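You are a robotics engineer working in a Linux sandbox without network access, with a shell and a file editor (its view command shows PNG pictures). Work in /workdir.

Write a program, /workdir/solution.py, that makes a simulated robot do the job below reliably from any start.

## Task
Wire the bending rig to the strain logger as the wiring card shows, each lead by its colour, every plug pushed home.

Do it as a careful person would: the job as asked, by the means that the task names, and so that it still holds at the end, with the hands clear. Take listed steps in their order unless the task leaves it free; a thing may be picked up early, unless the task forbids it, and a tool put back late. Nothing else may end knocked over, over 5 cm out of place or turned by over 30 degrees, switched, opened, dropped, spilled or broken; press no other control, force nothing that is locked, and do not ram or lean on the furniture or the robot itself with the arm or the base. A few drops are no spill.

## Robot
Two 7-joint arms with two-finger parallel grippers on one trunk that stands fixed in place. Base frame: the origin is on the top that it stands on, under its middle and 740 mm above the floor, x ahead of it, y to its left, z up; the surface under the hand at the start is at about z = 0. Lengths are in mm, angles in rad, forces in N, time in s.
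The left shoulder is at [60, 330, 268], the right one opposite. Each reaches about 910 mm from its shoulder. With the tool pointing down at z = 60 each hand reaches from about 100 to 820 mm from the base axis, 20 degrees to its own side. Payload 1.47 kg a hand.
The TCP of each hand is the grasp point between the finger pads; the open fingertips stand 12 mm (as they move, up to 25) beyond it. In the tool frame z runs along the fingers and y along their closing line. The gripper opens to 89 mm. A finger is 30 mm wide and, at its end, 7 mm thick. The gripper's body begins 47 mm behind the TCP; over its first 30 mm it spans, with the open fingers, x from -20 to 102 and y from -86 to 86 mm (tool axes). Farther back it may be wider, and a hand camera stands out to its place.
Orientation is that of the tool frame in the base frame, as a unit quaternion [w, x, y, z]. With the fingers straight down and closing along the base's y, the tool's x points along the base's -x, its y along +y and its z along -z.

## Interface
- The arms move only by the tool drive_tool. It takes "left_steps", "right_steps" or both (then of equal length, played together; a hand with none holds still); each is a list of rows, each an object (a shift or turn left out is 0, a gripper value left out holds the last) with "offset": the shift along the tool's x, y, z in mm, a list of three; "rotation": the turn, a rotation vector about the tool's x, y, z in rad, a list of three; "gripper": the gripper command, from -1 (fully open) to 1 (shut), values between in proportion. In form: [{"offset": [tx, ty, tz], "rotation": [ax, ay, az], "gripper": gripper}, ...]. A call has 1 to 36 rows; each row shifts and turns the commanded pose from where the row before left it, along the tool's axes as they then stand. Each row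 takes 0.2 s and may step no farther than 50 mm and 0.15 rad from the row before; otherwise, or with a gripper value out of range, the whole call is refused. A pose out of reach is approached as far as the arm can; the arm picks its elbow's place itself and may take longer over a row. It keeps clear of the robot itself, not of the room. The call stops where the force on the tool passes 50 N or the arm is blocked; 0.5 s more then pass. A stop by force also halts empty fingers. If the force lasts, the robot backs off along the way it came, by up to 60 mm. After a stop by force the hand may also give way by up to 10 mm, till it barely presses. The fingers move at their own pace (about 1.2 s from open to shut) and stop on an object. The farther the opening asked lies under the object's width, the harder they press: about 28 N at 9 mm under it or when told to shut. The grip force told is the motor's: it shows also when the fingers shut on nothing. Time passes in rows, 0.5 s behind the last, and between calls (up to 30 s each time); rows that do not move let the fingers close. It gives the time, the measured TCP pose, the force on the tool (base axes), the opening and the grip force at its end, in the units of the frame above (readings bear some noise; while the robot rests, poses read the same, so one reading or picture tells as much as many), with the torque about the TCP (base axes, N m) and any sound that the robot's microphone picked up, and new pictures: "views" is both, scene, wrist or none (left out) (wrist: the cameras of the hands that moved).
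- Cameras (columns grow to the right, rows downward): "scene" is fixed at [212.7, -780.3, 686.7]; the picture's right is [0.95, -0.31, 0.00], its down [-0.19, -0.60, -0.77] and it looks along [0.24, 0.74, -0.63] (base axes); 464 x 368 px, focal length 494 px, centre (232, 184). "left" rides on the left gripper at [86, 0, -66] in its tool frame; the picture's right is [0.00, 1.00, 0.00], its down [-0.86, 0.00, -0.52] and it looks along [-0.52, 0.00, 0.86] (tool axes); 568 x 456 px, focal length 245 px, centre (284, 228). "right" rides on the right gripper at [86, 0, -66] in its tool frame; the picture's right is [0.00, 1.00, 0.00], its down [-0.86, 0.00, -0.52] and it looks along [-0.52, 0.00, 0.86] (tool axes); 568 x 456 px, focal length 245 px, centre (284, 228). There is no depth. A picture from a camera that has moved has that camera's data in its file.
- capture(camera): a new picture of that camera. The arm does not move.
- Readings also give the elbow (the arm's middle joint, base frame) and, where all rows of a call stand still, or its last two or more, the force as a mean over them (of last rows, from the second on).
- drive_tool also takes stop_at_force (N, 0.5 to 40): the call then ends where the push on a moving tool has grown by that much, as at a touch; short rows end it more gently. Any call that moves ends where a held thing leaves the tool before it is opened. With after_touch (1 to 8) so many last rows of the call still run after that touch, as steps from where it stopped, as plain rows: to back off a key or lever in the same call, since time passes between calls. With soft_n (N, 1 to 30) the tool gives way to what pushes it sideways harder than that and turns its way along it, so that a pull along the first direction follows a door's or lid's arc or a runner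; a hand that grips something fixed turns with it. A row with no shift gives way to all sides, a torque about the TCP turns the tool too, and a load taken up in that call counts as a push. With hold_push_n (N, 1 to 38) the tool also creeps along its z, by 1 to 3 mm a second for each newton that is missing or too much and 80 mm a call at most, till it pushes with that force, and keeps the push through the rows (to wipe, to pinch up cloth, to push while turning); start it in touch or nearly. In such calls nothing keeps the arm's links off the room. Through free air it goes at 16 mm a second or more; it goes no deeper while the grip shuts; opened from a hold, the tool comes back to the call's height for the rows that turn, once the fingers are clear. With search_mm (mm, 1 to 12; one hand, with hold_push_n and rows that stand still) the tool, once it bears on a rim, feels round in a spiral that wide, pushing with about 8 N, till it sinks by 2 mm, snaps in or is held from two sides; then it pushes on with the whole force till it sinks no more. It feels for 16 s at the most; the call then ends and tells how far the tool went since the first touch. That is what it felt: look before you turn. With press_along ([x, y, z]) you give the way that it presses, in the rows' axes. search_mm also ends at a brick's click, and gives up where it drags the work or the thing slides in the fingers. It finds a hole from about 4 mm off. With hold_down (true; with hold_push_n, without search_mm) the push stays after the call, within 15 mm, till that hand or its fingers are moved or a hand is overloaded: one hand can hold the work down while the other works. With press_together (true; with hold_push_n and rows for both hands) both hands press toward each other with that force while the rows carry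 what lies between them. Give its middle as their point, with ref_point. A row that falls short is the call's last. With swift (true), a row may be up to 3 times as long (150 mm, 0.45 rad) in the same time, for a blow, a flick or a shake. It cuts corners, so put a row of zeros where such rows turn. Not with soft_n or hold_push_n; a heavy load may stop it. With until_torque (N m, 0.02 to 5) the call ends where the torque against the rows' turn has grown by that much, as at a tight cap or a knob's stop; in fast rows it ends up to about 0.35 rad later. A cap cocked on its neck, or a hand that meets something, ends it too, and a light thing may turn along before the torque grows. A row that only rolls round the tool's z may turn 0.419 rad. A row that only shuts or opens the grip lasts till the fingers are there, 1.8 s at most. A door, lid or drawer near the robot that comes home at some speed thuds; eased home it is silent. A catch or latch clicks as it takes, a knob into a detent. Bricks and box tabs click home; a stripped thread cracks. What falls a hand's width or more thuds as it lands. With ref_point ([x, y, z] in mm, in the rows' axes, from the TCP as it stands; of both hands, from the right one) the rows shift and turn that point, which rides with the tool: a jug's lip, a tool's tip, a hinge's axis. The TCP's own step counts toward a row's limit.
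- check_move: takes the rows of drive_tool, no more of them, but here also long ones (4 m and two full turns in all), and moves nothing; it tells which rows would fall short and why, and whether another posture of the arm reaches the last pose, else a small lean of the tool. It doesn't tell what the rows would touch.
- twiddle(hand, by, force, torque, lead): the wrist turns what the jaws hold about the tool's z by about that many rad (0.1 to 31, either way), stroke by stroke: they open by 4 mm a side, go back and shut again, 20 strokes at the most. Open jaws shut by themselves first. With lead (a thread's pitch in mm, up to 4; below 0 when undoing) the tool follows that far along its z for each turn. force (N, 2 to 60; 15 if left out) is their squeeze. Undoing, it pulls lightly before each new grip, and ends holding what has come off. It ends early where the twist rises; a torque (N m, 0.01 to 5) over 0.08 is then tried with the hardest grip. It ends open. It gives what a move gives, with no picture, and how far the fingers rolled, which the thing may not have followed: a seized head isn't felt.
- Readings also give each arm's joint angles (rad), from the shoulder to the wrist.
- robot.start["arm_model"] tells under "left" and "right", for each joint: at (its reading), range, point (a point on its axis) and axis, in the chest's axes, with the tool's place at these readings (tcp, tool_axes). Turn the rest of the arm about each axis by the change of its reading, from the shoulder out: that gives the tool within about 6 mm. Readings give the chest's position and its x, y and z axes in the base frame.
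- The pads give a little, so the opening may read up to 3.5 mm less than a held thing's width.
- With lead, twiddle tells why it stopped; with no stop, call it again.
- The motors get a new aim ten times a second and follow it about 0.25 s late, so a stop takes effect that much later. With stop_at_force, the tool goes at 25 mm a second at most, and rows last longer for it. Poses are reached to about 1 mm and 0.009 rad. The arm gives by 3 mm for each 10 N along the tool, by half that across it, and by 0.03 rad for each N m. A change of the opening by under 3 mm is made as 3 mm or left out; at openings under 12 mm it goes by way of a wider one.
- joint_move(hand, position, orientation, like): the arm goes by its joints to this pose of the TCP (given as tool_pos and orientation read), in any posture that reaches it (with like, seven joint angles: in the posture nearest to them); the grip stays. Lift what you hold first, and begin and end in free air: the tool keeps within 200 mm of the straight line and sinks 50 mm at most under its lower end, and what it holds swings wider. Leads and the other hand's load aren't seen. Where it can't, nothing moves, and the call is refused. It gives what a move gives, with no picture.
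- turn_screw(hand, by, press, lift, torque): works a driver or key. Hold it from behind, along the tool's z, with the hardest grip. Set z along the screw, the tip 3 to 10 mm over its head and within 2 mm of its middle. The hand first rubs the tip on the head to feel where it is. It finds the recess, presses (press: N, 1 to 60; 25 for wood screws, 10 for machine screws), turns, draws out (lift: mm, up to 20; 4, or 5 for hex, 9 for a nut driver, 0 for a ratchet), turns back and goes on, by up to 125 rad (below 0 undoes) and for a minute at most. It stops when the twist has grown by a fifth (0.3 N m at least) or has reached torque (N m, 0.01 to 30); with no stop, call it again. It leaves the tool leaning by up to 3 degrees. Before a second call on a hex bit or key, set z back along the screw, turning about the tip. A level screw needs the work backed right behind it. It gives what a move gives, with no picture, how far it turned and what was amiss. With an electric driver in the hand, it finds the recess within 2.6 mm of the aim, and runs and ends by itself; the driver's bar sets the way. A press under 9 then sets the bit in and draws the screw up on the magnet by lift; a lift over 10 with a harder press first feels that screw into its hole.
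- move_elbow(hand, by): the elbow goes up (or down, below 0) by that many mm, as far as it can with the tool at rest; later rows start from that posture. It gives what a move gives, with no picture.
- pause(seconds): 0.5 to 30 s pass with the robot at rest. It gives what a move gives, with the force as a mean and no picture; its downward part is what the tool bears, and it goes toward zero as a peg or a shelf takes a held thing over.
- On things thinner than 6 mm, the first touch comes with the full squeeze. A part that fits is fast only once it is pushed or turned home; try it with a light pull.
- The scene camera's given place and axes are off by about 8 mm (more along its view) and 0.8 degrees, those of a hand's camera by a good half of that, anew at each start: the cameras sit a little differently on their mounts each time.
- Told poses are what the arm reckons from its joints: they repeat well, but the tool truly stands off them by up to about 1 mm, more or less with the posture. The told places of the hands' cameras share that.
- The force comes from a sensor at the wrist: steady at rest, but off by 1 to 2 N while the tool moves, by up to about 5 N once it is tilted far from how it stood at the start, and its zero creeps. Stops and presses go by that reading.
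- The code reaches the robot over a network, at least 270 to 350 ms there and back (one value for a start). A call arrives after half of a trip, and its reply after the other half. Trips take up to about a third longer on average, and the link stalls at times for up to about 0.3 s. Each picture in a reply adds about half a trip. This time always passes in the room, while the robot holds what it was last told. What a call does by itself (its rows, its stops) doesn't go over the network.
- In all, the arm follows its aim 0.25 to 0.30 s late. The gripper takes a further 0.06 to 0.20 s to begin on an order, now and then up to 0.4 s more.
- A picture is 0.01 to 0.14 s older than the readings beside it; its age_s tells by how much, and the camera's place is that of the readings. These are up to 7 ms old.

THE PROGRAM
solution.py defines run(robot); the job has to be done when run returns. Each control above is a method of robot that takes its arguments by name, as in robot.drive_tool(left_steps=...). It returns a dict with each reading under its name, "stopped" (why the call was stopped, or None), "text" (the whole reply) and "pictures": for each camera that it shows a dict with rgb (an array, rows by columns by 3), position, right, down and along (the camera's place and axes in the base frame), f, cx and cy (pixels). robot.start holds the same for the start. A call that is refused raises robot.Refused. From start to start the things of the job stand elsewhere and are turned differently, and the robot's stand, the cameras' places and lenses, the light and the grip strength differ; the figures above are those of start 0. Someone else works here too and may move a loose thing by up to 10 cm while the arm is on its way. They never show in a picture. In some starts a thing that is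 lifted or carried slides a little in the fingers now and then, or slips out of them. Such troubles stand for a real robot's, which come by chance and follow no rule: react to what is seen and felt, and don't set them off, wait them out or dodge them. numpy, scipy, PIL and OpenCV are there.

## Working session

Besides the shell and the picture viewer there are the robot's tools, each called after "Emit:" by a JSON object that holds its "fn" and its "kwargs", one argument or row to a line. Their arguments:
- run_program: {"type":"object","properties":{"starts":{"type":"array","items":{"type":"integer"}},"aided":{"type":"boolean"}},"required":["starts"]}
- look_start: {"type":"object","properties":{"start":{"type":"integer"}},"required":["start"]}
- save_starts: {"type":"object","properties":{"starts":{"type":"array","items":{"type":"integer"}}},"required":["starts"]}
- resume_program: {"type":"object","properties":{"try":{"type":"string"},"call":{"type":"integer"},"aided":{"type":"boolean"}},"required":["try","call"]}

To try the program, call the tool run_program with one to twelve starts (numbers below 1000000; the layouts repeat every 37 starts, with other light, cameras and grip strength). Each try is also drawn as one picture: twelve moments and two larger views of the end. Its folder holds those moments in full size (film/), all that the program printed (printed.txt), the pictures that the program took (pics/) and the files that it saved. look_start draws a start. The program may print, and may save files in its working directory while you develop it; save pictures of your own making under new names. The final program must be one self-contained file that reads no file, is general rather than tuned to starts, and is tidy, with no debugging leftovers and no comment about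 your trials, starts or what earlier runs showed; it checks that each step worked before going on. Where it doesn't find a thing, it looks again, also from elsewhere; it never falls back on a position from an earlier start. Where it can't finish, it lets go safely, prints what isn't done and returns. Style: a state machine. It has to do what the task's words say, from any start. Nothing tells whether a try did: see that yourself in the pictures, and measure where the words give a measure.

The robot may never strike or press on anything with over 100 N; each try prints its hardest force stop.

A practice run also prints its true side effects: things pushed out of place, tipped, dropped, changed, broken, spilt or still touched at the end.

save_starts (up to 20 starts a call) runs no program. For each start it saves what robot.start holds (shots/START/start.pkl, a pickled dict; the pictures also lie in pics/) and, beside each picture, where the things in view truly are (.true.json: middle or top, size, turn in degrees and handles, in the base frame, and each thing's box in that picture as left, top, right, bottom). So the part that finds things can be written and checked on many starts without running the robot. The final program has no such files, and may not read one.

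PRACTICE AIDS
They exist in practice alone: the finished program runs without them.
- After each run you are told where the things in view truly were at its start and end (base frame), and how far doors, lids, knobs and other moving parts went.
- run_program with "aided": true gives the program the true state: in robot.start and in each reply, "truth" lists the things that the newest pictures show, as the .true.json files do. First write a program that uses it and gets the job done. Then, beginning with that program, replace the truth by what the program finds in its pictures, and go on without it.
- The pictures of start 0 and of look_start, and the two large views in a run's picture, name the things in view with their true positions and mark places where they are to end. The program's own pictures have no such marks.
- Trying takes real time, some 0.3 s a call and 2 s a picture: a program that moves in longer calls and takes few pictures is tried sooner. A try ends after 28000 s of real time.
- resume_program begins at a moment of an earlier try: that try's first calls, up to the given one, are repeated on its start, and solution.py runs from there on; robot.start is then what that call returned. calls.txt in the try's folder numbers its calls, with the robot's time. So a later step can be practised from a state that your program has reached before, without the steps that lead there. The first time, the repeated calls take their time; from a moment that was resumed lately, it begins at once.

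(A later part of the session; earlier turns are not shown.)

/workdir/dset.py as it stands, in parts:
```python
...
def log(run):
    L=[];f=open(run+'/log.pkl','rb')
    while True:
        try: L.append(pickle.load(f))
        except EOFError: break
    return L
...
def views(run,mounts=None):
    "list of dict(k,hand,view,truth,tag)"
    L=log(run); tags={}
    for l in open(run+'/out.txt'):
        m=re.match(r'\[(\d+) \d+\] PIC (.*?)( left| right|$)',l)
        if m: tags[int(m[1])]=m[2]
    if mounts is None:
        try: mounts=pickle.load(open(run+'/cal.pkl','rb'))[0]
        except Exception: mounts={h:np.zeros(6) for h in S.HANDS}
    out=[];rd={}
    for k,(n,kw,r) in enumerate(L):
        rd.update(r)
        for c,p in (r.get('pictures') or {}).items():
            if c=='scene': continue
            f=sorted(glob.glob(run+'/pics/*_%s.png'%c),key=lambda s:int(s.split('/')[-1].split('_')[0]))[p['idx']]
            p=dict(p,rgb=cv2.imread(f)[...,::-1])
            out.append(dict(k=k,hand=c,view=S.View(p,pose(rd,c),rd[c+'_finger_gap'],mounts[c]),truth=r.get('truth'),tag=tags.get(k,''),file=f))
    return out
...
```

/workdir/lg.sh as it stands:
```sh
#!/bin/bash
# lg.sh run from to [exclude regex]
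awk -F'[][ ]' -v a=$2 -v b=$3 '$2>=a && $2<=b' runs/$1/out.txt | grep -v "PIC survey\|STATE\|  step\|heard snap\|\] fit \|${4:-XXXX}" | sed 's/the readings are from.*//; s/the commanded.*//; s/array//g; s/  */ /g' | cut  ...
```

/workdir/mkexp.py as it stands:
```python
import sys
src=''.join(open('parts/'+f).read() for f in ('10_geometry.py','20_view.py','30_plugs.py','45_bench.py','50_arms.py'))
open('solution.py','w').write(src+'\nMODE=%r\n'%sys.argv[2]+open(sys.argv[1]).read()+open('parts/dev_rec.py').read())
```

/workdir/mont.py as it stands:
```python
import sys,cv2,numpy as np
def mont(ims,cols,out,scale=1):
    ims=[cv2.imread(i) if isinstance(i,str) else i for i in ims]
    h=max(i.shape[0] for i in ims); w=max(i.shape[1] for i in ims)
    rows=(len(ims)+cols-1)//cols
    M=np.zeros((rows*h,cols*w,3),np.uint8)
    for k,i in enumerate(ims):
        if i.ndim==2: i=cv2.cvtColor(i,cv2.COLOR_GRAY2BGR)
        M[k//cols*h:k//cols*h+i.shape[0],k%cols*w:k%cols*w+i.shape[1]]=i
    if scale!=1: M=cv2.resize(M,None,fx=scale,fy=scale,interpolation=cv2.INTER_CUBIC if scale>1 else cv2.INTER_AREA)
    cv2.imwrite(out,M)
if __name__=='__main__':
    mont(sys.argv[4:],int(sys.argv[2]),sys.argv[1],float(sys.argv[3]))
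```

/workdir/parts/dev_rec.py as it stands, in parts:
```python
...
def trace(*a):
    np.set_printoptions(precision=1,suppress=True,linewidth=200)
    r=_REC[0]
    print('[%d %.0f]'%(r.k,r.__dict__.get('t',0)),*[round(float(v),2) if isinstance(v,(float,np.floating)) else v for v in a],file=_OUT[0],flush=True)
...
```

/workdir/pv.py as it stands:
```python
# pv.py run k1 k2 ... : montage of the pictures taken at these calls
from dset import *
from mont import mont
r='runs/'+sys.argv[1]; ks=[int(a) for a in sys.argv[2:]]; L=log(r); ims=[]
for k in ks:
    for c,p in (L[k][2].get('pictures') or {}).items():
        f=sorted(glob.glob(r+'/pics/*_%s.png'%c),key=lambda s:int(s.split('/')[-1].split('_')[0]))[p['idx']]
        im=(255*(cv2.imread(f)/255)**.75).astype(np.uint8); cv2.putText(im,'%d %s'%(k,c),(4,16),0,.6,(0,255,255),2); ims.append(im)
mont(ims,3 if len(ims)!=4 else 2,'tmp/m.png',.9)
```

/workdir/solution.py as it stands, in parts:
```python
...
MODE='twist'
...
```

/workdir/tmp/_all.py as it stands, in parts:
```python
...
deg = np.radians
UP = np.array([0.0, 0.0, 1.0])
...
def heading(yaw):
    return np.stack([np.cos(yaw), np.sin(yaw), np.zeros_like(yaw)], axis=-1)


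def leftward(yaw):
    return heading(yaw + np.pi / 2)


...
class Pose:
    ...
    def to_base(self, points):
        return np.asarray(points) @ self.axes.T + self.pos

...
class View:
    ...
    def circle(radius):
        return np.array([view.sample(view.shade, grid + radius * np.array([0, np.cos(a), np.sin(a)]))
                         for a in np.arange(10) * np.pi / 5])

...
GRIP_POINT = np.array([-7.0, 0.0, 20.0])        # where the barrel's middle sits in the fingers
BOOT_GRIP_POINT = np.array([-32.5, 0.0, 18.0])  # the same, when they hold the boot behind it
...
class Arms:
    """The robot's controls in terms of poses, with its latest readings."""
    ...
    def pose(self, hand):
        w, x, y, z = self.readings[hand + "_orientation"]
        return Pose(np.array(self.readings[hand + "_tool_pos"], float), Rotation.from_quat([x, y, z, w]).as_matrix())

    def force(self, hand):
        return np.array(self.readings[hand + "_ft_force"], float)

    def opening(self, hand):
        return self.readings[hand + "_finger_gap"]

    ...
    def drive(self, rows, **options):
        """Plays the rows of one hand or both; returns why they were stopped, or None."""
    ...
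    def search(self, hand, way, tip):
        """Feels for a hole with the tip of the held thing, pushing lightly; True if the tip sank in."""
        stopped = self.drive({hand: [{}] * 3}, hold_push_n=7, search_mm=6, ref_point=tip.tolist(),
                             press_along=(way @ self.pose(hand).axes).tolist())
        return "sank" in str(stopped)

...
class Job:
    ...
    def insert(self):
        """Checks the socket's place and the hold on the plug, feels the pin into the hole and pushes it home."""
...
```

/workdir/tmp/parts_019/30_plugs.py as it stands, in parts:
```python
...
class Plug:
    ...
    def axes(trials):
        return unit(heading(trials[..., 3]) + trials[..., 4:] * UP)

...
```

Emit:
{"fn": "resume_program", "kwargs": {
  "try": "020_start3",
  "call": 396
}}

```text
start 3: the program ran to its end; ended at 833 s after 12 calls; force stops 0; side effects: bl logger is still touched; bl green b is still touched; bl green lead is still touched; picture: runs/022_start3/film.png
truly, at the start (base frame, mm): green lead middle [371.0, -7.0, 3.0]; green plug middle [373.0, 258.0, 7.0], turned -1.0 degrees; green plug middle [368.0, -272.0, 7.0], turned -1.0 degrees; red lead middle [178.0, 181.0, 3.0]; red plug middle [178.0, 446.0, 7.0], turned 0.0 degrees; red plug middle [180.0, -84.0, 7.0], turned -1.0 degrees; yellow lead middle [350.0, 100.0, 3.0]; yellow plug middle [350.0, 365.0, 7.0], turned -180.0 degrees; yellow plug middle [350.0, -165.0, 7.0], turned 0.0 degrees; blue lead middle [255.0, 91.0, 3.0]; blue plug middle [258.0, 356.0, 7.0], turned -1.0 degrees; blue plug middle [250.0, -174.0, 7.0], turned 179.0 degrees; white lead middle [315.0, 60.0, 3.0]; white plug middle [320.0, 325.0, 7.0], turned 180.0 degrees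; white plug middle [308.0, -205.0, 7.0], turned 179.0 degrees; orange lead middle [195.0, 28.0, 3.0]
truly, at the end (base frame, mm): green lead middle [311.0, 212.0, 18.0]; green plug middle [404.0, 13.0, 41.0], turned -87.0 degrees; red lead middle [179.0, 181.0, 3.0]; red plug middle [176.0, 446.0, 7.0], turned 0.0 degrees; red plug middle [178.0, -84.0, 7.0], turned -180.0 degrees; yellow lead middle [354.0, 109.0, 28.0]; yellow plug middle [388.0, -73.0, 40.0], turned 77.0 degrees; blue lead middle [251.0, 92.0, 3.0]; blue plug middle [260.0, 356.0, 7.0], turned 180.0 degrees; blue plug middle [251.0, -173.0, 7.0], turned 180.0 degrees; white lead middle [293.0, 33.0, 16.0]; white plug middle [372.0, -160.0, 40.0], turned 82.0 degrees; orange lead middle [196.0, 28.0, 3.0]; orange plug middle [216.0, 293.0, 7.0], turned 176.0 degrees; orange plug middle [176.0, -236.0, 7.0], turned -4.0 degrees; strain logger middle [465.0, -66.0, 55.0], turned -101.0 degrees
) went [3.3 2.1 1.7] rot [-6.4  1.3  0.8] F [-15.1   0.   -1.6] T [-1.3 33.4 -7. ]
[12 832] twist [0. 0. 0.] (6, 0, 0) went [3.4 0.4 1.8] rot [-0.5  1.1  1. ] F [-14.6   1.9  -2.6] T [-4.5 33.8  2. ]
```

```bash
cd /workdir; cat runs/022_start3/out.txt | sed 's/(0, 0, 0)//; s/  */ /g' | cut -c1-160
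```

```text
[1 816] push [2.5 0. 0.8] went [ 0.1 -0.1 0.3] rot [-0.1 0.2 0.2] F [-3.7 0.1 0.1] T [ 0.1 10.2 -1. ]
[2 817] push [2.5 0. 0.8] went [ 0.2 -0.3 0.4] rot [-0.2 0.4 0.3] F [-8.8 -0.7 0.5] T [-0.3 12.2 -4. ]
[3 818] push [ 2.5 -0.1 0.9] went [ 0.3 -0.3 0.6] rot [-0.3 0.7 0.5] F [-13.1 -0.6 0.1] T [-4.2 21.6 -4. ]
[4 820] push [ 2.5 -0.1 0.8] went [ 0.4 -0.3 0.9] rot [-0.5 1. 0.7] F [-15.4 -0.1 -0.6] T [-3.7 34.9 -2. ]
[5 822] push [ 2.5 -0. 0.7] went [1.1 0.3 1.3] rot [-0.5 1.2 0.8] F [-19.4 -0.6 0.2] T [-4.2 37.9 -7. ]
[6 823] twist [0. 0. 0.] (6, 0, 0) went [ 1.5 -1.1 1.2] rot [5.7 0.8 1.1] F [-18. 0.9 -1.2] T [-1.1 32.4 6. ]
[7 825] twist [0. 0. 0.] (-12, 0, 0) went [2. 2.3 1.5] rot [-6.4 1.1 0.6] F [-17.2 -0.8 -1. ] T [-2.1 32.2 -8. ]
[8 826] twist [0. 0. 0.] (12, 0, 0) went [ 2.3 -1. 1.5] rot [5.4 1.1 0.9] F [-16.2 1.1 -0.9] T [ 0.6 28.6 6. ]
[9 828] twist [0. 0. 0.] (-12, 0, 0) went [2.5 2.2 1.5] rot [-6.4 1.2 0.7] F [-17. -0.7 -0.7] T [-1.1 32.4 -8. ]
[10 829] twist [0. 0. 0.] (12, 0, 0) went [ 2.8 -1. 1.3] rot [5.8 0.9 1. ] F [-14.6 1.7 -1.6] T [-3.5 28.9 7. ]
[11 831] twist [0. 0. 0.] (-12, 0, 0) went [3.3 2.1 1.7] rot [-6.4 1.3 0.8] F [-15.1 0. -1.6] T [-1.3 33.4 -7. ]
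[12 832] twist [0. 0. 0.] (6, 0, 0) went [3.4 0.4 1.8] rot [-0.5 1.1 1. ] F [-14.6 1.9 -2.6] T [-4.5 33.8 2. ]
[12 832] END real 66 cpu 1
```

```bash
cd /workdir && cat > parts/dev_wig.py <<'E'

def run(robot):
    arms=Arms(robot)
    hand='right' if arms.opening('right')<15 and arms.pose('right').pos[2]<70 else 'left'
    p0=arms.pose(hand); way=heading(p0.yaw); left=leftward(p0.yaw); B=np.column_stack([way,left,UP])
    boot=arms.opening(hand)<10
    tip=(BOOT_GRIP_POINT if boot else GRIP_POINT)+23*(way@p0.axes)
    rear=(BOOT_GRIP_POINT+(-20)*(way@p0.axes)) if boot else GRIP_POINT
    def step(d,rot=(0,0,0),tag='',n=2):
        p=arms.pose(hand)
        st=arms.drive({hand:[{"offset":(B@np.array(d,float)@p.axes/n).tolist(),"rotation":(B@deg(np.array(rot,float))@p.axes/n).tolist()}]*n+[{}]},ref_point=tip.tolist())
        p=arms.pose(hand); f=arms.force(hand)@B; w=(p.to_base(rear)-p0.to_base(rear))@B
        trace(np.array(d,float),np.array(rot) if any(rot) else '','went',w,'rot',np.degrees(Rotation.from_matrix(p.axes@p0.axes.T).as_rotvec()@B),'F',f)
        return f,w
    def done(): return 'snap' in arms.heard
    f=np.zeros(3); w=np.zeros(3); k=0
    if MODE=='low':
        while -f[0]<36 and not done() and k<16:
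            f,w=step([2.5,0.1+.5*(0.5-w[1]),.4+.8*(-0.5-w[2])]); k+=1
    if MODE=='twistpush':
        while -f[0]<36 and not done() and k<16:
            f,w=step([2.5 if -f[0]<15 else 1.5,0.1+.5*(0.5-w[1]),.4+.8*(-0.0-w[2])],((4 if k==0 else 8*(-1)**k),0,0)); k+=1
    if MODE=='fast':
        for a in (10,14,18):
            if done(): break
            step([a,0,.15*a],n=1)
            step([-a,0,-.15*a],n=2)
E
python3 mkexp.py parts/dev_wig.py low && python3 -c "import solution"
```

```text
(no output)
```

Emit:
{"fn": "resume_program", "kwargs": {
  "try": "020_start3",
  "call": 396
}}

```text
start 3: the program ran to its end; ended at 833 s after 12 calls; force stops 0; side effects: bl logger is still touched; bl green b is still touched; bl green lead is still touched; picture: runs/023_start3/film.png
truly, at the start (base frame, mm): green lead middle [371.0, -7.0, 3.0]; green plug middle [373.0, 258.0, 7.0], turned -1.0 degrees; green plug middle [368.0, -272.0, 7.0], turned -1.0 degrees; red lead middle [178.0, 181.0, 3.0]; red plug middle [178.0, 446.0, 7.0], turned 0.0 degrees; red plug middle [180.0, -84.0, 7.0], turned -1.0 degrees; yellow lead middle [350.0, 100.0, 3.0]; yellow plug middle [350.0, 365.0, 7.0], turned -180.0 degrees; yellow plug middle [350.0, -165.0, 7.0], turned 0.0 degrees; blue lead middle [255.0, 91.0, 3.0]; blue plug middle [258.0, 356.0, 7.0], turned -1.0 degrees; blue plug middle [250.0, -174.0, 7.0], turned 179.0 degrees; white lead middle [315.0, 60.0, 3.0]; white plug middle [320.0, 325.0, 7.0], turned 180.0 degrees; white plug middle [308.0, -205.0, 7.0], turned 179.0 degrees; orange lead middle [195.0, 28.0, 3.0]
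truly, at the end (base frame, mm): green lead middle [311.0, 212.0, 17.0]; green plug middle [404.0, 13.0, 40.0], turned -107.0 degrees; red lead middle [179.0, 181.0, 3.0]; red plug middle [176.0, 446.0, 7.0], turned 0.0 degrees; red plug middle [178.0, -84.0, 7.0], turned -180.0 degrees; yellow lead middle [355.0, 109.0, 28.0]; yellow plug middle [388.0, -73.0, 40.0], turned 77.0 degrees; blue lead middle [251.0, 92.0, 3.0]; blue plug middle [260.0, 356.0, 7.0], turned 180.0 degrees; blue plug middle [251.0, -173.0, 7.0], turned 180.0 degrees; white lead middle [294.0, 33.0, 16.0]; white plug middle [372.0, -160.0, 40.0], turned 82.0 degrees; orange lead middle [196.0, 28.0, 3.0]; orange plug middle [216.0, 293.0, 7.0], turned 176.0 degrees; orange plug middle [176.0, -236.0, 7.0], turned -4.0 degrees; strain logger middle [465.0, -66.0, 55.0], turned -101.0 degrees
```

```bash
cd /workdir && cat runs/023_start3/out.txt | sed 's/  */ /g' | cut -c1-160;  python3 mkexp.py parts/dev_wig.py twistpush
```

```text
[1 816] [2.5 0.3 0. ] went [-0. -0. -0.] rot [-0.1 0.1 0.1] F [-4.2 -0.6 0.9]
[2 817] [2.5 0.4 0. ] went [ 0.1 0.9 -1.2] rot [-0.3 0.3 0.2] F [-9.2 -2.3 1.5]
[3 818] [ 2.5 -0.1 0.9] went [ 0.1 0.7 -1.1] rot [-0.3 0.7 0.5] F [-11.5 -0.7 0.1]
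[4 820] [2.5 0. 0.8] went [ 0.1 1.2 -0.9] rot [-0.4 0.9 0.5] F [-16.3 -2. 0.5]
[5 822] [ 2.5 -0.2 0.7] went [ 0.1 1.1 -0.1] rot [-0.5 1.1 0.8] F [-18.3 -0.8 -0.2]
[6 823] [ 2.5 -0.2 0. ] went [ 1. 0.9 -0.2] rot [-0.5 1.2 0.9] F [-21.4 -1.3 -0.1]
[7 825] [ 2.5 -0.1 0.1] went [ 1.5 1.3 -0.1] rot [-0.5 1.2 1. ] F [-24.3 -1.4 0.8]
[8 826] [ 2.5 -0.3 0.1] went [ 1.9 1.2 -0.2] rot [-0.6 1.4 1.1] F [-27.6 -1. 1.1]
[9 828] [ 2.5 -0.3 0.2] went [ 2.3 1.1 -0.5] rot [-0.7 1.7 1.2] F [-30.6 -1.3 2.1]
[10 829] [ 2.5 -0.2 0.4] went [ 3.6 1.2 -0.3] rot [-0.8 1.8 1.4] F [-32. -0.8 0.9]
[11 831] [ 2.5 -0.2 0.3] went [ 3.6 1. -0.7] rot [-0.8 2. 1.5] F [-35.3 -1.3 1.5]
[12 832] [ 2.5 -0.2 0.5] went [ 4.1 0.5 -0.8] rot [-1. 2.2 1.7] F [-39.3 -1.6 1.3]
[12 832] END real 65 cpu 0
```

Emit:
{"fn": "resume_program", "kwargs": {
  "try": "020_start3",
  "call": 396
}}

```text
start 3: the program ran to its end; ended at 839 s after 16 calls; force stops 0; side effects: bl logger is still touched; bl green b is still touched; bl green lead is still touched; picture: runs/024_start3/film.png
truly, at the start (base frame, mm): green lead middle [371.0, -7.0, 3.0]; green plug middle [373.0, 258.0, 7.0], turned -1.0 degrees; green plug middle [368.0, -272.0, 7.0], turned -1.0 degrees; red lead middle [178.0, 181.0, 3.0]; red plug middle [178.0, 446.0, 7.0], turned 0.0 degrees; red plug middle [180.0, -84.0, 7.0], turned -1.0 degrees; yellow lead middle [350.0, 100.0, 3.0]; yellow plug middle [350.0, 365.0, 7.0], turned -180.0 degrees; yellow plug middle [350.0, -165.0, 7.0], turned 0.0 degrees; blue lead middle [255.0, 91.0, 3.0]; blue plug middle [258.0, 356.0, 7.0], turned -1.0 degrees; blue plug middle [250.0, -174.0, 7.0], turned 179.0 degrees; white lead middle [315.0, 60.0, 3.0]; white plug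 middle [320.0, 325.0, 7.0], turned 180.0 degrees; white plug middle [308.0, -205.0, 7.0], turned 179.0 degrees; orange lead middle [195.0, 28.0, 3.0]
truly, at the end (base frame, mm): green lead middle [311.0, 213.0, 17.0]; green plug middle [404.0, 13.0, 40.0], turned -95.0 degrees; red lead middle [179.0, 181.0, 3.0]; red plug middle [176.0, 446.0, 7.0], turned 0.0 degrees; red plug middle [178.0, -84.0, 7.0], turned -180.0 degrees; yellow lead middle [355.0, 108.0, 28.0]; yellow plug middle [388.0, -73.0, 40.0], turned 78.0 degrees; blue lead middle [251.0, 92.0, 3.0]; blue plug middle [260.0, 356.0, 7.0], turned 180.0 degrees; blue plug middle [251.0, -173.0, 7.0], turned 180.0 degrees; white lead middle [294.0, 33.0, 16.0]; white plug middle [372.0, -160.0, 40.0], turned 82.0 degrees; orange lead middle [196.0, 28.0, 3.0]; orange plug middle [216.0, 293.0, 7.0], turned 176.0 degrees; orange plug middle [176.0, -236.0, 7.0], turned -4.0 degrees; strain logger middle [465.0, -66.0, 55.0], turned -101.0 degrees
```

```bash
cd /workdir && cat runs/024_start3/out.txt | sed 's/  */ /g' | cut -c1-160;  python3 mkexp.py parts/dev_wig.py fast
```

```text
[1 816] [2.5 0.3 0.4] [4 0 0] went [-0.1 0.4 -0.1] rot [3.8 0.1 0.1] F [-4.4 0.3 0. ]
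[2 817] [2.5 0.1 0.5] [-8 0 0] went [-0.1 0.9 0. ] rot [-4.1 0.5 0.2] F [-7.4 -0.5 0. ]
[3 818] [ 2.5 -0.1 0.4] [8 0 0] went [-0. 1.2 -0.1] rot [3.7 0.8 0.8] F [-12.2 0.3 -0.7]
[4 820] [ 2.5 -0.2 0.5] [-8 0 0] went [ 0.2 1.3 -0. ] rot [-4.3 1.2 0.3] F [-15.4 -0.8 0.3]
[5 822] [ 1.5 -0.3 0.4] [8 0 0] went [ 1. 1.3 -0.3] rot [3.5 1.1 0.9] F [-16.4 -0.4 0.3]
[6 823] [ 1.5 -0.3 0.7] [-8 0 0] went [1.5 1.4 0.7] rot [-4.5 1.2 0.4] F [-19.1 -1.5 1.5]
[7 825] [ 1.5 -0.4 -0.1] [8 0 0] went [1.7 0.7 0.5] rot [3.8 1.2 1.2] F [-19.1 0.7 0.2]
[8 826] [ 1.5 -0. 0. ] [-8 0 0] went [2.3 0.9 0.5] rot [-4.2 1.4 1. ] F [-20.8 -0.2 -0.5]
[9 828] [ 1.5 -0.1 0. ] [8 0 0] went [2.6 0.7 0.6] rot [3.5 1.6 1.2] F [-22.1 0.5 -0.2]
[10 829] [ 1.5 -0. -0.1] [-8 0 0] went [2.9 1.4 0.3] rot [-4.6 1.6 0.7] F [-24.8 -1.4 1.3]
[11 831] [ 1.5 -0.3 0.2] [8 0 0] went [3.2 0.8 0.6] rot [3.6 1.8 1.7] F [-27.3 0.4 1.9]
[12 832] [ 1.5 -0.1 -0.1] [-8 0 0] went [3.6 1. 0.9] rot [-4.4 2.1 0.9] F [-28.8 -0.7 2.4]
[13 834] [ 1.5 -0.2 -0.4] [8 0 0] went [ 4.2 0.7 -0.8] rot [3.5 1.8 1.5] F [-29. -0.3 1.8]
[14 836] [1.5 0. 1. ] [-8 0 0] went [ 4.4 0.5 -0.7] rot [-4.3 2.4 1.4] F [-31.5 -0.9 0.8]
[15 837] [1.5 0.1 1. ] [8 0 0] went [ 3.9 0.2 -0.4] rot [3.1 2.4 1.7] F [-32.3 -0.8 -0.6]
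[16 838] [1.5 0.2 0.7] [-8 0 0] went [4.2 0.4 0.1] rot [-4.7 2.9 1.1] F [-35.2 -1.7 -0.8]
[16 838] END real 86 cpu 1
```

```bash
cd /workdir && grep -h 'PIC press' runs/019*/out.txt runs/020*/out.txt | awk '{print $NF}' | sort -n | uniq -c | tr '\n' ';'; echo; grep -h '  seat' runs/019*/out.txt runs/020*/out.txt | awk '{print $(NF-2),$(NF-1)}' | sort -k1,1 -k2,2n | uniq -c | tr '\n' ';' | sed 's/  */ /g'; echo;  grep -h 'search True' runs/020*/out.txt | awk '{printf "%.0f\n",$6*2}' | sort -n | uniq -c | awk '{printf "%s:%s ",$2/2,$1}'
cat > tmp/q2.py <<'E'
import re,glob,numpy as np,cv2
im=np.full((900,1500,3),255,np.uint8)
for j,r in enumerate(sorted(glob.glob('runs/020_start*'),key=lambda s:int(s.split('start')[1]))):
    ox,oy=(j%4)*375+20,(j//4)*300+280
    P=lambda g,f:(int(ox+(9-g)*25),int(oy-f*6))
    for g in range(-4,10): cv2.line(im,P(g,0),P(g,42),(0,0,0) if g==0 else (225,225,225))
    for f in range(0,41,10): cv2.line(im,P(9,f),P(-4,f),(200,200,200))
    cv2.putText(im,r[9:],P(9,40),0,.5,(0,0,0))
    pts=[]
    for l in open(r+'/out.txt'):
        m=re.search(r'search True gap (\S+)',l) or re.search(r'PIC press \w+ \w+ (-?[\d.]+)',l)
        if m: g0=float(m[1]); pts=[]
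        m=re.search(r'step (\S+) \[\s*(\S+)',l)
        if m: pts.append(P(g0-float(m[1])-0.03*float(m[2]),-float(m[2])))
        m=re.search(r'(INSERTED|PRESSED) (\w+) (\w+) (\w+)',l)
        if m and pts:
            c={('I','l'):(255,0,0),('I','r'):(255,180,0),('P','l'):(0,0,255),('P','r'):(0,150,255)}[m[1][0],m[3][0]]
            cv2.polylines(im,[np.array(pts)],False,c,1,cv2.LINE_AA)
            for p in pts: cv2.circle(im,p,1,c,-1)
            if m[4]=='True': cv2.circle(im,pts[-1],4,c,1)
            pts=[]
cv2.imwrite('tmp/m.png',im)
E
python3 tmp/q2.py
```

```text
      3 -1.0;      1 -0.5;      1 -0.25;      1 0.0;      2 None;      3 0.25;      1 0.5;      2 1.5;      1 2.0;      2 2.25;      1 2.5;      4 2.75;      7 3.0;     10 3.25;      5 3.5;      1 3.75;      3 4.0;      1 4.5;      1 4.75;      1 5.25;      1 5.5;      1 6.5;      1 7.25;      1 8.75;      1 9.75;
 47 False None; 1 False 2.0; 5 True -0.75; 26 True -0.5; 64 True -0.25; 19 True -0.0; 36 True 0.0; 36 True 0.25; 17 True 0.5; 9 True 0.75; 4 True 1.0; 4 True 1.25; 1 True 3.0; 1 True 3.25;
-1.5:1 -1:1 -0.5:2 0:3 0:3 0.5:3 1:4 1.5:4 2:1 2.5:4 3:6 3.5:10 4:12 4.5:17 5:20 5.5:13 6:5 6.5:2 11.5:1 
```

View /workdir/tmp/m.png

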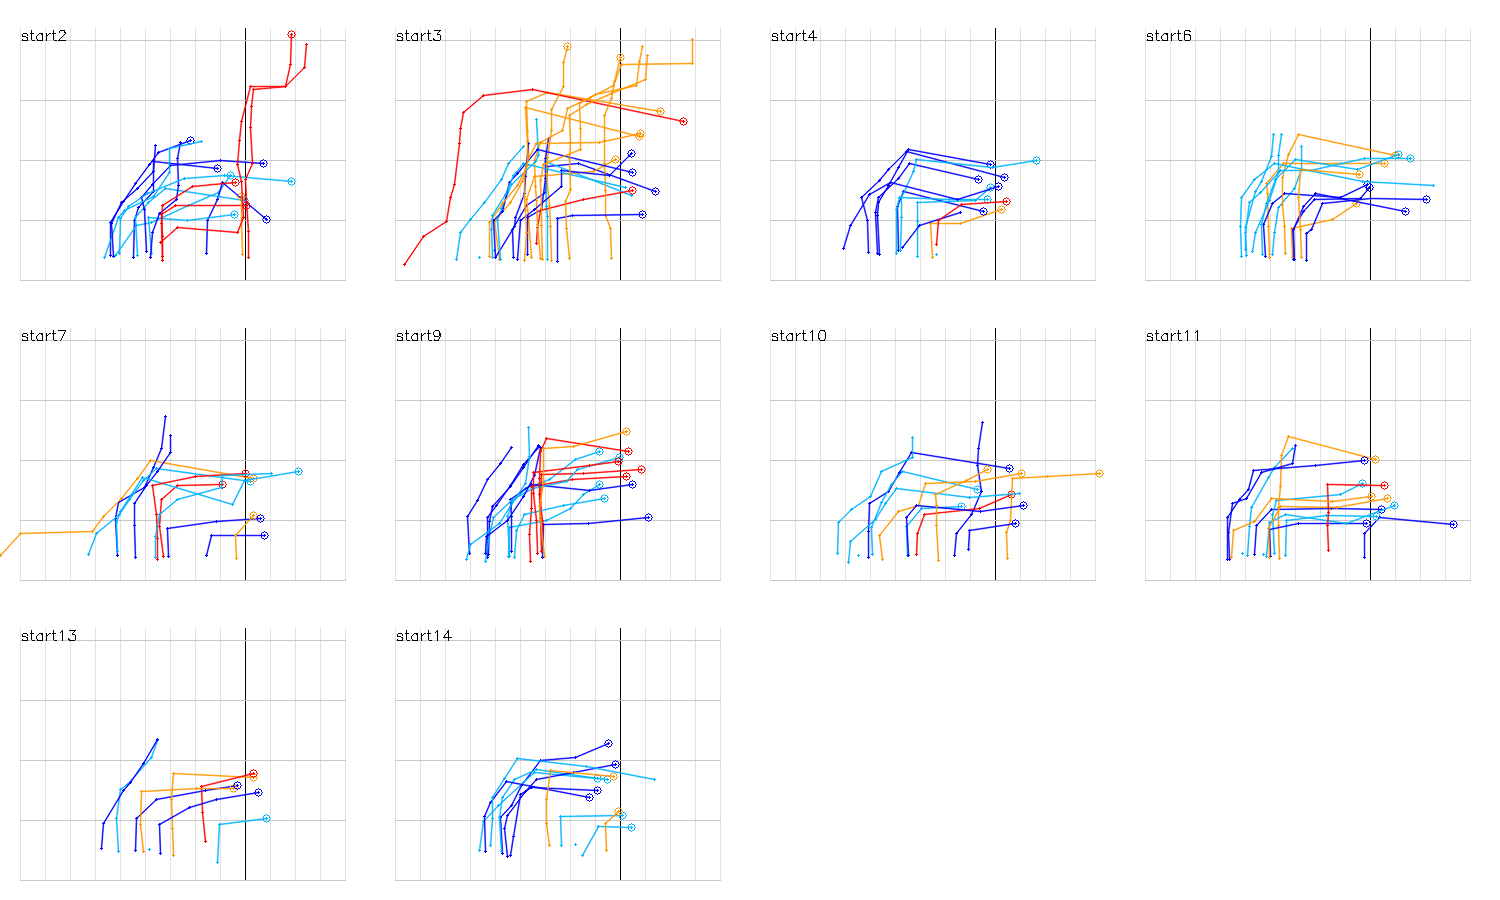

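```bash
cd /workdir && cat dset.py; cat > tmp/q1.py <<'E'
import sys; sys.path.insert(0,'.')
from dset import *
from mont import mont
r='runs/020_start3'; L=log(r); ims=[]
for k in (389,418,492,729,757,793):
    for c,p in (L[k][2].get('pictures') or {}).items():
        f=sorted(glob.glob(r+'/pics/*_%s.png'%c),key=lambda s:int(s.split('/')[-1].split('_')[0]))[p['idx']]
        im=(255*(cv2.imread(f)/255)**.75).astype(np.uint8)[130:290,184:384]; im=cv2.resize(im,None,fx=2.5,fy=2.5,interpolation=cv2.INTER_CUBIC); cv2.putText(im,'%d %s'%(k,c),(4,16),0,.6,(0,255,255),2); ims.append(im)
mont(ims,3,'tmp/m.png',1)
E
python3 tmp/q1.py
```

```text
import pickle,glob,re,sys,cv2,numpy as np,json
import glob as _g
def load_parts(names=None):
    G={'__name__':'sol'}
    import types
    m=types.ModuleType('sol'); sys.modules['sol']=m
    src=''.join(open(f).read() for f in sorted(_g.glob('/workdir/parts/[0-9]*.py')))
    m.__dict__['trace']=lambda *a:None
    open('/workdir/tmp/_all.py','w').write(src)
    exec(compile(src,'/workdir/tmp/_all.py','exec'),m.__dict__); return m
S=load_parts()
from scipy.spatial.transform import Rotation
def log(run):
    L=[];f=open(run+'/log.pkl','rb')
    while True:
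        try: L.append(pickle.load(f))
        except EOFError: break
    return L
def pose(r,h):
    w,x,y,z=r[h+'_orientation']; return S.Pose(np.array(r[h+'_tool_pos'],float),Rotation.from_quat([x,y,z,w]).as_matrix())
def views(run,mounts=None):
    "list of dict(k,hand,view,truth,tag)"
    L=log(run); tags={}
    for l in open(run+'/out.txt'):
        m=re.match(r'\[(\d+) \d+\] PIC (.*?)( left| right|$)',l)
        if m: tags[int(m[1])]=m[2]
    if mounts is None:
        try: mounts=pickle.load(open(run+'/cal.pkl','rb'))[0]
        except Exception: mounts={h:np.zeros(6) for h in S.HANDS}
    out=[];rd={}
    for k,(n,kw,r) in enumerate(L):
        rd.update(r)
        for c,p in (r.get('pictures') or {}).items():
            if c=='scene': continue
            f=sorted(glob.glob(run+'/pics/*_%s.png'%c),key=lambda s:int(s.split('/')[-1].split('_')[0]))[p['idx']]
            p=dict(p,rgb=cv2.imread(f)[...,::-1])
            out.append(dict(k=k,hand=c,view=S.View(p,pose(rd,c),rd[c+'_finger_gap'],mounts[c]),truth=r.get('truth'),tag=tags.get(k,''),file=f))
    return out
def insts(run):
    pl=pickle.load(open(run+'/cal.pkl','rb'))[1]
    return [S.Instrument('rig',pl['left']),S.Instrument('logger',pl['right'])]
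RUNS=['/workdir/runs/010_start%d'%i for i in (1,2,3,5,6,7,12,13,16,19,24,26)]
np.set_printoptions(precision=1,suppress=True,linewidth=200)
```

View /workdir/tmp/m.png

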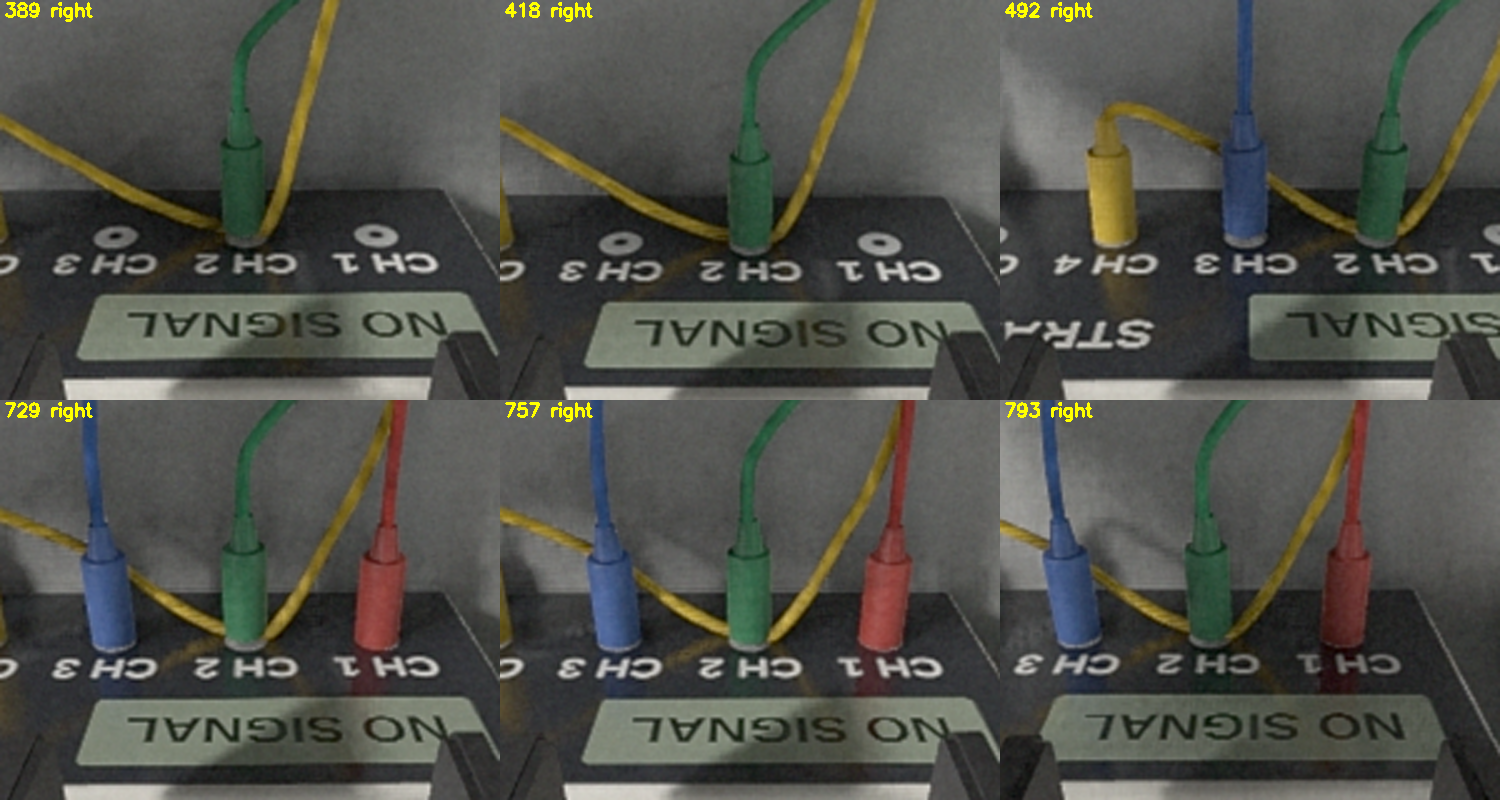

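```bash
cd /workdir && grep -n 'PIC' runs/020_start3/out.txt | awk -F'[][ ]' '$2>=183 && $2<=376' | cut -c1-50 | tr '\n' ';'; python3 pv.py 020_start3 191 282 305 349 362 376
```

```text
130:[183 374] PIC held yellow right track True [ 0;138:[191 391] PIC press yellow right 4.75;156:[215 444] PIC survey;157:[216 444] PIC survey;158:[218 449] PIC survey;159:[219 449] PIC survey;171:[225 458] PIC close white right [(array([ 0.9,;176:[238 491] PIC survey;177:[239 491] PIC survey;178:[241 497] PIC survey;179:[242 497] PIC survey;189:[244 497] STATE PICK;190:[246 503] PIC close white left [(array([-0.1, ;193:[252 515] PIC close white right [(array([ 0.4,;200:[261 537] PIC held white left track True [-0. ;212:[274 563] PIC held white right track True [ 0.;223:[286 588] PIC press white left 8.75;240:[305 620] PIC press white right 3.5;255:[326 668] PIC survey;256:[327 668] PIC survey;257:[329 673] PIC survey;258:[330 673] PIC survey;267:[332 673] STATE PICK;268:[334 680] PIC close green left [(array([0.5, 0;271:[340 692] PIC close green right [(array([ 0.2,;278:[349 714] PIC held green left track True [-0.1;290:[362 740] PIC held green right track True [ 0.;303:[376 770] PIC press green left 3.25;
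```

View /workdir/tmp/m.png

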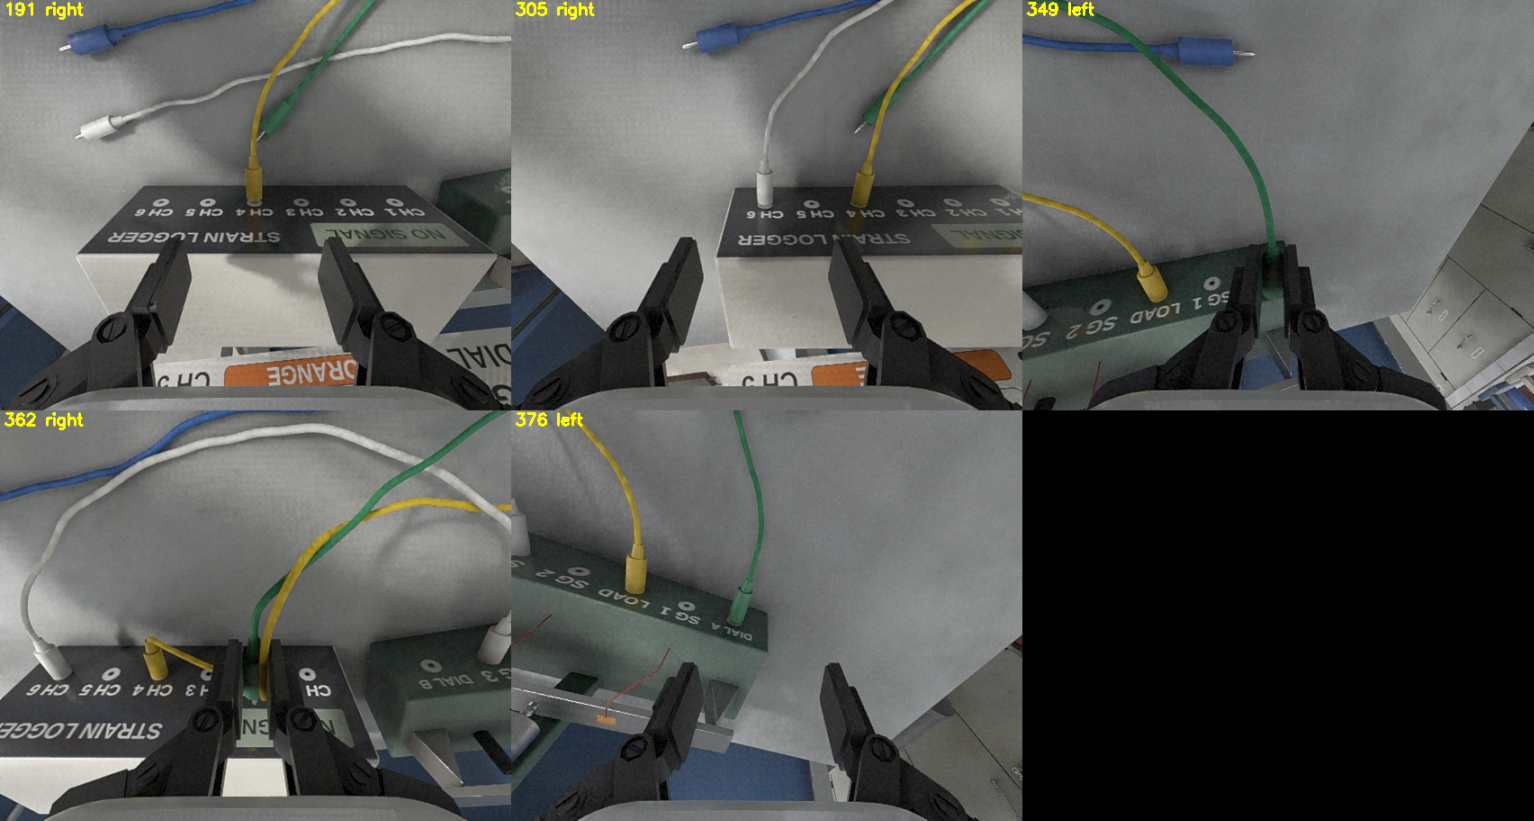

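```bash
cd /workdir && W=170 ./lg.sh 020_start3 40 345 'seen [rbo]\|seat\|PIC close\|gap \|INSERTED.*True\|search True\|PIC inspect\|PIC held\|tilt\|STEADY\|down '
```

```text
[50 70] cal right 7 31 0.09 [-0.7 2.5 0.4 -0.1 0. 0.2] [404.9 -52.9 -11.7]
[52 74] PIC card 0.04
[54 77] PIC card 0.04
[54 77] wiring [('g', 0), ('g', 1), ('r', 1), ('r', 0), ('y', 2), ('y', 3), ('b', 3), ('b', 2), ('w', 4), ('w', 5), ('o', 5), ('o', 4)] None
[59 88] elbow right [-89.2, -531.1, 430.1]
[60 90] elbow right [-105.9, -387.0, 507.9]
[61 90] seen green [(373, 256, 90, 78), (368, -270, -90, 79)]
[61 90] seen yellow [(350, 363, 90, 84), (350, -163, -91, 83)]
[61 90] seen white [(321, 325, 89, 81), (308, -203, -91, 82)]
[61 90] lead yellow covers [('green', 'left')]
[63 90] shift options green left [('ends', 'l', 'l', 1.3, 2.5), ('ends', 'r', 'r', 2.1, 4.9)]
[70 109] shift by [-80. 138.6 0. ] from [373.6 255.9 35.8] lift 14.0
[82 141] seen green [(295, 395, 92, 77), (367, -126, -86, 75)]
[82 141] seen yellow [(350, 364, 89, 85), (350, -163, -91, 82)]
[82 141] seen white [(321, 324, 88, 82), (308, -203, -92, 82)]
[82 141] lead yellow covers [('green', 'right')]
[85 141] shift options green right [('ends', 'r', 'r', 11.7, 12.2), ('cord', 'r', 'r', 5.0, 7.4), ('ends', 'l', 'l', 1.4, 6.3)]
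[92 162] shift by [-80.6 80.6 0. ] from [296.6 394.8 35.8] lift 14.0
[104 194] seen green [(214, 478, 96, 78), (357, -29, -74, 76)]
[104 194] seen yellow [(351, 363, 90, 85), (350, -163, -90, 83)]
[104 194] seen white [(321, 323, 89, 81), (308, -203, -92, 82)]
[104 194] lead yellow covers [('green', 'right')]
[107 194] shift options green right [('ends', 'r', 'r', 4.4, 5.3), ('cord', 'r', 'r', 2.6, 5.0), ('ends', 'l', 'l', 1.1, 5.8)]
[114 217] shift by [-135.2 -36.2 0. ] from [296.5 178.7 26.2] lift 14.0
[125 249] elbow right [-86.1, -533.9, 429.1]
[126 251] elbow right [-101.9, -367.8, 515.2]
[127 251] seen green [(224, 443, 75, 79), (325, 12, -27, 81)]
[127 251] seen yellow [(351, 364, 90, 85), (346, -153, -73, 84)]
[127 251] seen white [(321, 323, 89, 81), (308, -202, -92, 81)]
[127 251] lead yellow covers []
[128 251] choose yellow left ('left', 23, 0.1) 78.99
[128 251] choose yellow right None 36.99
[131 251] shift options yellow right [('ends', 'r', 'r', 1.4, 1.9), ('cord', 'r', 'r', 2.7, 4.3), ('ends', 'l', 'l', 1.4, 4.1)]
[138 273] shift by [ -29.5 -110.1 0. ] from [ 342.3 -155.7 36. ] lift 14.0
[150 304] seen green [(237, 439, 74, 80), (327, -56, -51, 78)]
[150 304] seen yellow [(339, 258, 84, 84), (316, -265, -76, 86)]
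[150 304] seen white [(321, 324, 88, 81), (312, -200, -85, 81)]
[150 304] lead yellow covers [('green', 'right')]
[151 304] choose yellow left ('left', 23, 0.1) 94.06
[152 304] choose yellow right ('right', 26, 0.0) 86.98
[179 369] STOP stopped in row 2 (left hand): the force on the tool passed its limit at 50 N (
[185 383] FORCED
[187 386] INSERTED yellow right False [-0.7 0.5 -0.1]
[191 391] PIC press yellow right 4.75
[208 425] PRESSED yellow right True 28.13
[211 431] INTERRUPTED []
[219 449] seen green [(250, 433, 65, 78), (337, -41, -51, 78)]
[219 449] seen white [(321, 324, 88, 76), (312, -201, -85, 82)]
[219 449] lead white covers []
[220 449] choose white left ('left', 26, 0.0) 110.05
[220 449] choose white right None 62.77
[223 449] shift options white right [('ends', 'r', 'r', 1.0, 1.2), ('cord', 'r', 'r', 2.1, 2.2), ('ends', 'l', 'l', 1.0, 2.5)]
[230 470] shift by [-24. 0. 0.] from [ 313.5 -202.4 36. ] lift 14.0
[242 497] seen green [(250, 432, 66, 79), (337, -41, -51, 79)]
[242 497] seen white [(321, 323, 87, 78), (287, -203, -86, 82)]
[242 497] lead white covers []
[243 497] choose white left ('left', 26, 0.0) 110.12
[244 497] choose white right ('right', 23, 0.1) 87.56
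[270 558] INSERTED white left False [-0.7 0.3 -0.3]
[282 583] INSERTED white right False [-2.5 1.1 0.5]
[286 588] PIC press white left 8.75
[301 615] PRESSED white left True 26.45
[305 620] PIC press white right 3.5
[319 650] PRESSED white right True 20.1
[322 656] INTERRUPTED []
[330 673] seen green [(250, 433, 66, 79), (327, -47, -50, 78)]
[330 673] lead green covers []
[331 673] choose green left ('left', 26, 0.27) 180.44
[332 673] choose green right ('right', 26, 2.18) 78.79
```

```bash
cd /workdir && W=170 ./lg.sh 020_start13 40 420 'seen\|seat\|PIC close.*, [0-9][0-9])\|gap \|INSERTED.*True\|search True\|PIC inspect\|PIC held\|tilt\|STEADY\|PIC press\|PRESSED\|FORCED'
```

```text
[46 54] cal right 6 24 0.11 [-4.3 -1.3 8.8 0.6 0.2 0.5] [ 360.7 -205.8 -1.2]
[48 59] PIC card 0.04
[50 61] PIC card 0.04
[50 61] wiring [('g', 0), ('g', 1), ('r', 1), ('r', 0), ('y', 2), ('y', 3), ('b', 3), ('b', 2), ('w', 4), ('w', 5), ('o', 5), ('o', 4)] None
[58 78] PIC relocated left [338.2 113.7 2.7]
[58 78] lead yellow covers [('green', 'left')]
[61 78] shift options green left [('ends', 'l', 'l', 1.4, 2.8), ('cord', 'l', 'l', 2.5, 3.5), ('ends', 'r', 'r', 1.4, 3.4)]
[65 95] down green left ends cost 1.0 touched True off [ 0.6 -0.3 0.8] [ 0.1 -0.3 0.9]
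[68 99] shift by [ 8.8 32.8 0. ] from [244. 129.4 36. ] lift 14.0
[78 128] elbow left [-92.9, 521.0, 437.0]
[79 129] elbow left [-102.1, 353.0, 516.0]
[81 129] lead yellow covers []
[81 129] choose yellow left None 36.29
[83 129] shift options yellow left [('ends', 'l', 'l', 1.1, 2.6), ('ends', 'r', 'r', 1.6, 6.1)]
[87 143] down yellow left ends cost 1.0 touched True off [ 0.4 -0.2 0.7] [0.2 0.4 0.9]
[90 147] shift by [-52.2 -14. 0. ] from [301.5 107.7 36.1] lift 14.0
[104 181] PIC relocated left [338.2 113.8 2.7]
[104 181] lead yellow covers []
[105 181] choose yellow left ('left', 23, 1.8) 96.18
[105 181] choose yellow right None 64.83
[107 181] shift options yellow right [('ends', 'r', 'r', 1.5, 2.0), ('ends', 'l', 'l', 2.8, 5.8)]
[111 194] down yellow right ends cost 1.37 touched True off [0.8 0.6 1.1] [-1.4 0. 1.7]
[114 199] shift by [-22. -38.1 0. ] from [ 332.3 -419.4 35.8] lift 14.0
[128 232] PIC relocated left [338.1 113.9 2.7]
[128 232] lead yellow covers []
[129 232] choose yellow left ('left', 23, 2.03) 95.29
[133 232] shift options yellow left [('ends', 'l', 'l', 3.5, 4.1), ('cord', 'l', 'r', 3.3, 4.1), ('ends', 'r', 'r', 1.4, 3.1)]
[137 246] down yellow right ends cost 1.0 touched True off [0. 0.4 0.8] [-0.8 0.1 0.8]
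[140 250] shift by [-29.4 -17. 0. ] from [ 314.1 -457.7 36.1] lift 14.0
[154 283] PIC relocated left [338.1 113.7 2.7]
[154 283] lead yellow covers []
[155 283] choose yellow left ('left', 23, 1.83) 96.63
[156 283] choose yellow right ('right', 26, 0.23) 138.11
[160 296] down yellow left barrel cost 0.95 touched True off [ 0.6 -0.2 0. ] [-0.2 0.6 1.3]
[166 307] down yellow right barrel cost 0.0 touched True off [ 0.1 -0.3 0.2] [0. 0.3 0.3]
[194 371] INSERTED yellow right False [-1.9 2.4 -2.9]
[214 409] INTERRUPTED []
[222 426] lead white covers []
[222 426] choose white left None 48.98
[225 426] shift options white left [('ends', 'l', 'l', 1.0, 1.8), ('cord', 'l', 'l', 2.6, 5.3), ('ends', 'r', 'r', 1.4, 4.5)]
[229 442] down white left ends cost 1.0 touched True off [ 1. -0.2 0.6] [ 0. -0.5 1.6]
[232 446] shift by [ 0. 94. 0.] from [284.9 239.9 36. ] lift 14.0
[244 475] lead white covers []
[245 475] choose white left ('left', 26, 0.0) 88.99
[246 475] choose white right ('right', 23, 2.05) 96.03
[249 475] shift options white right [('ends', 'r', 'r', 3.7, 5.4), ('cord', 'r', 'r', 2.2, 2.7), ('ends', 'l', 'l', 1.0, 2.5)]
[253 491] down white left ends cost 1.0 touched True off [ 0.9 -0.1 0.6] [ 0. -0.6 1.5]
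[256 495] shift by [66.5 66.5 0. ] from [285.8 334.2 35.9] lift 14.0
[268 526] lead white covers []
[269 526] choose white left ('left', 26, 0.0) 141.38
[270 526] choose white right ('right', 23, 0.42) 93.56
[274 539] down white left barrel cost 0.0 touched True off [-0.2 -0.5 -0.2] [-0.1 0.1 0.3]
[280 550] down white right barrel cost 0.19 touched True off [-0.4 -0.2 0.6] [-0.2 0.3 0.1]
[286 560] INTERRUPTED stopped in row 4 (left hand): the force on the tool changed by as much as was asked; 
[286 560] SNAG [([-1. , -5. , -1.6]), ([ 0.7, 6.2, -1.6])] [([349.9, 393.6, 126.6]), ([ 272.6, -107.5, 88. ])]
[302 602] lead white covers []
[303 602] choose white left ('left', 26, 2.0) 138.51
[306 602] shift options white left [('ends', 'l', 'l', 1.0, 1.2), ('cord', 'l', 'l', 2.1, 2.3), ('ends', 'r', 'r', 1.0, 2.3)]
[310 616] down white left ends cost 1.0 touched True off [ 1.2 -0.8 0.6] [0. 0.2 1.1]
[313 620] shift by [ 6.2 23.2 0. ] from [353.2 397.1 36.2] lift 14.0
[325 648] lead white covers []
[326 648] choose white left ('left', 26, 2.0) 161.17
[327 648] choose white right ('right', 23, 0.1) 90.42
[331 662] down white left barrel cost 0.0 touched True off [ 0.8 0.4 -0.4] [-0.2 0.2 0.8]
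[337 673] down white right barrel cost 0.1 touched True off [ 0.3 -0.5 0.3] [-0.5 0.3 0.1]
[343 683] INTERRUPTED stopped in row 4 (left hand): the force on the tool changed by as much as was asked; 
[343 683] SNAG [([-0.9, -5.1, -1.6]), ([ 0.4, 6. , -2. ])] [([355.7, 411.5, 131.4]), ([275.9, -87.2, 92.5])]
[359 726] lead white covers []
[360 726] choose white left ('left', 26, 4.0) 157.18
[363 726] shift options white left [('ends', 'l', 'l', 1.0, 1.1), ('cord', 'l', 'l', 2.1, 2.2), ('ends', 'r', 'r', 1.0, 2.3)]
[367 741] down white left ends cost 1.0 touched True off [0.7 0.5 0.9] [-0.3 -0.3 1.4]
[370 745] shift by [20.8 12. 0. ] from [360.9 418. 36.1] lift 14.0
[382 773] lead white covers []
[383 773] choose white left ('left', 26, 0.0) 170.29
[384 773] choose white right ('right', 26, 2.0) 86.28
[386 773] shift options white right [('ends', 'r', 'r', 1.0, 1.2), ('ends', 'l', 'l', 1.0, 2.1)]
[390 788] down white right ends cost 1.0 touched True off [0.4 0.2 0.9] [-0.5 0.5 -0.6]
[393 792] shift by [ -0. -24. 0.] from [277.5 -82.3 36.6] lift 14.0
[405 817] lead blue covers []
[406 817] choose blue left ('left', 23, 4.98) 113.07
[409 817] shift options blue left [('ends', 'l', 'l', 4.1, 4.7), ('cord', 'l', 'l', 2.2, 3.2), ('ends', 'r', 'r', 1.5, 3.8)]
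[412 831] down blue left cord cost 2.18 touched True off [ 0.5 -0. 0.2] [0. 0. 0.7]
[415 835] shift by [31.1 31.1 0. ] from [217.9 129.5 26.4] lift 14.0
```

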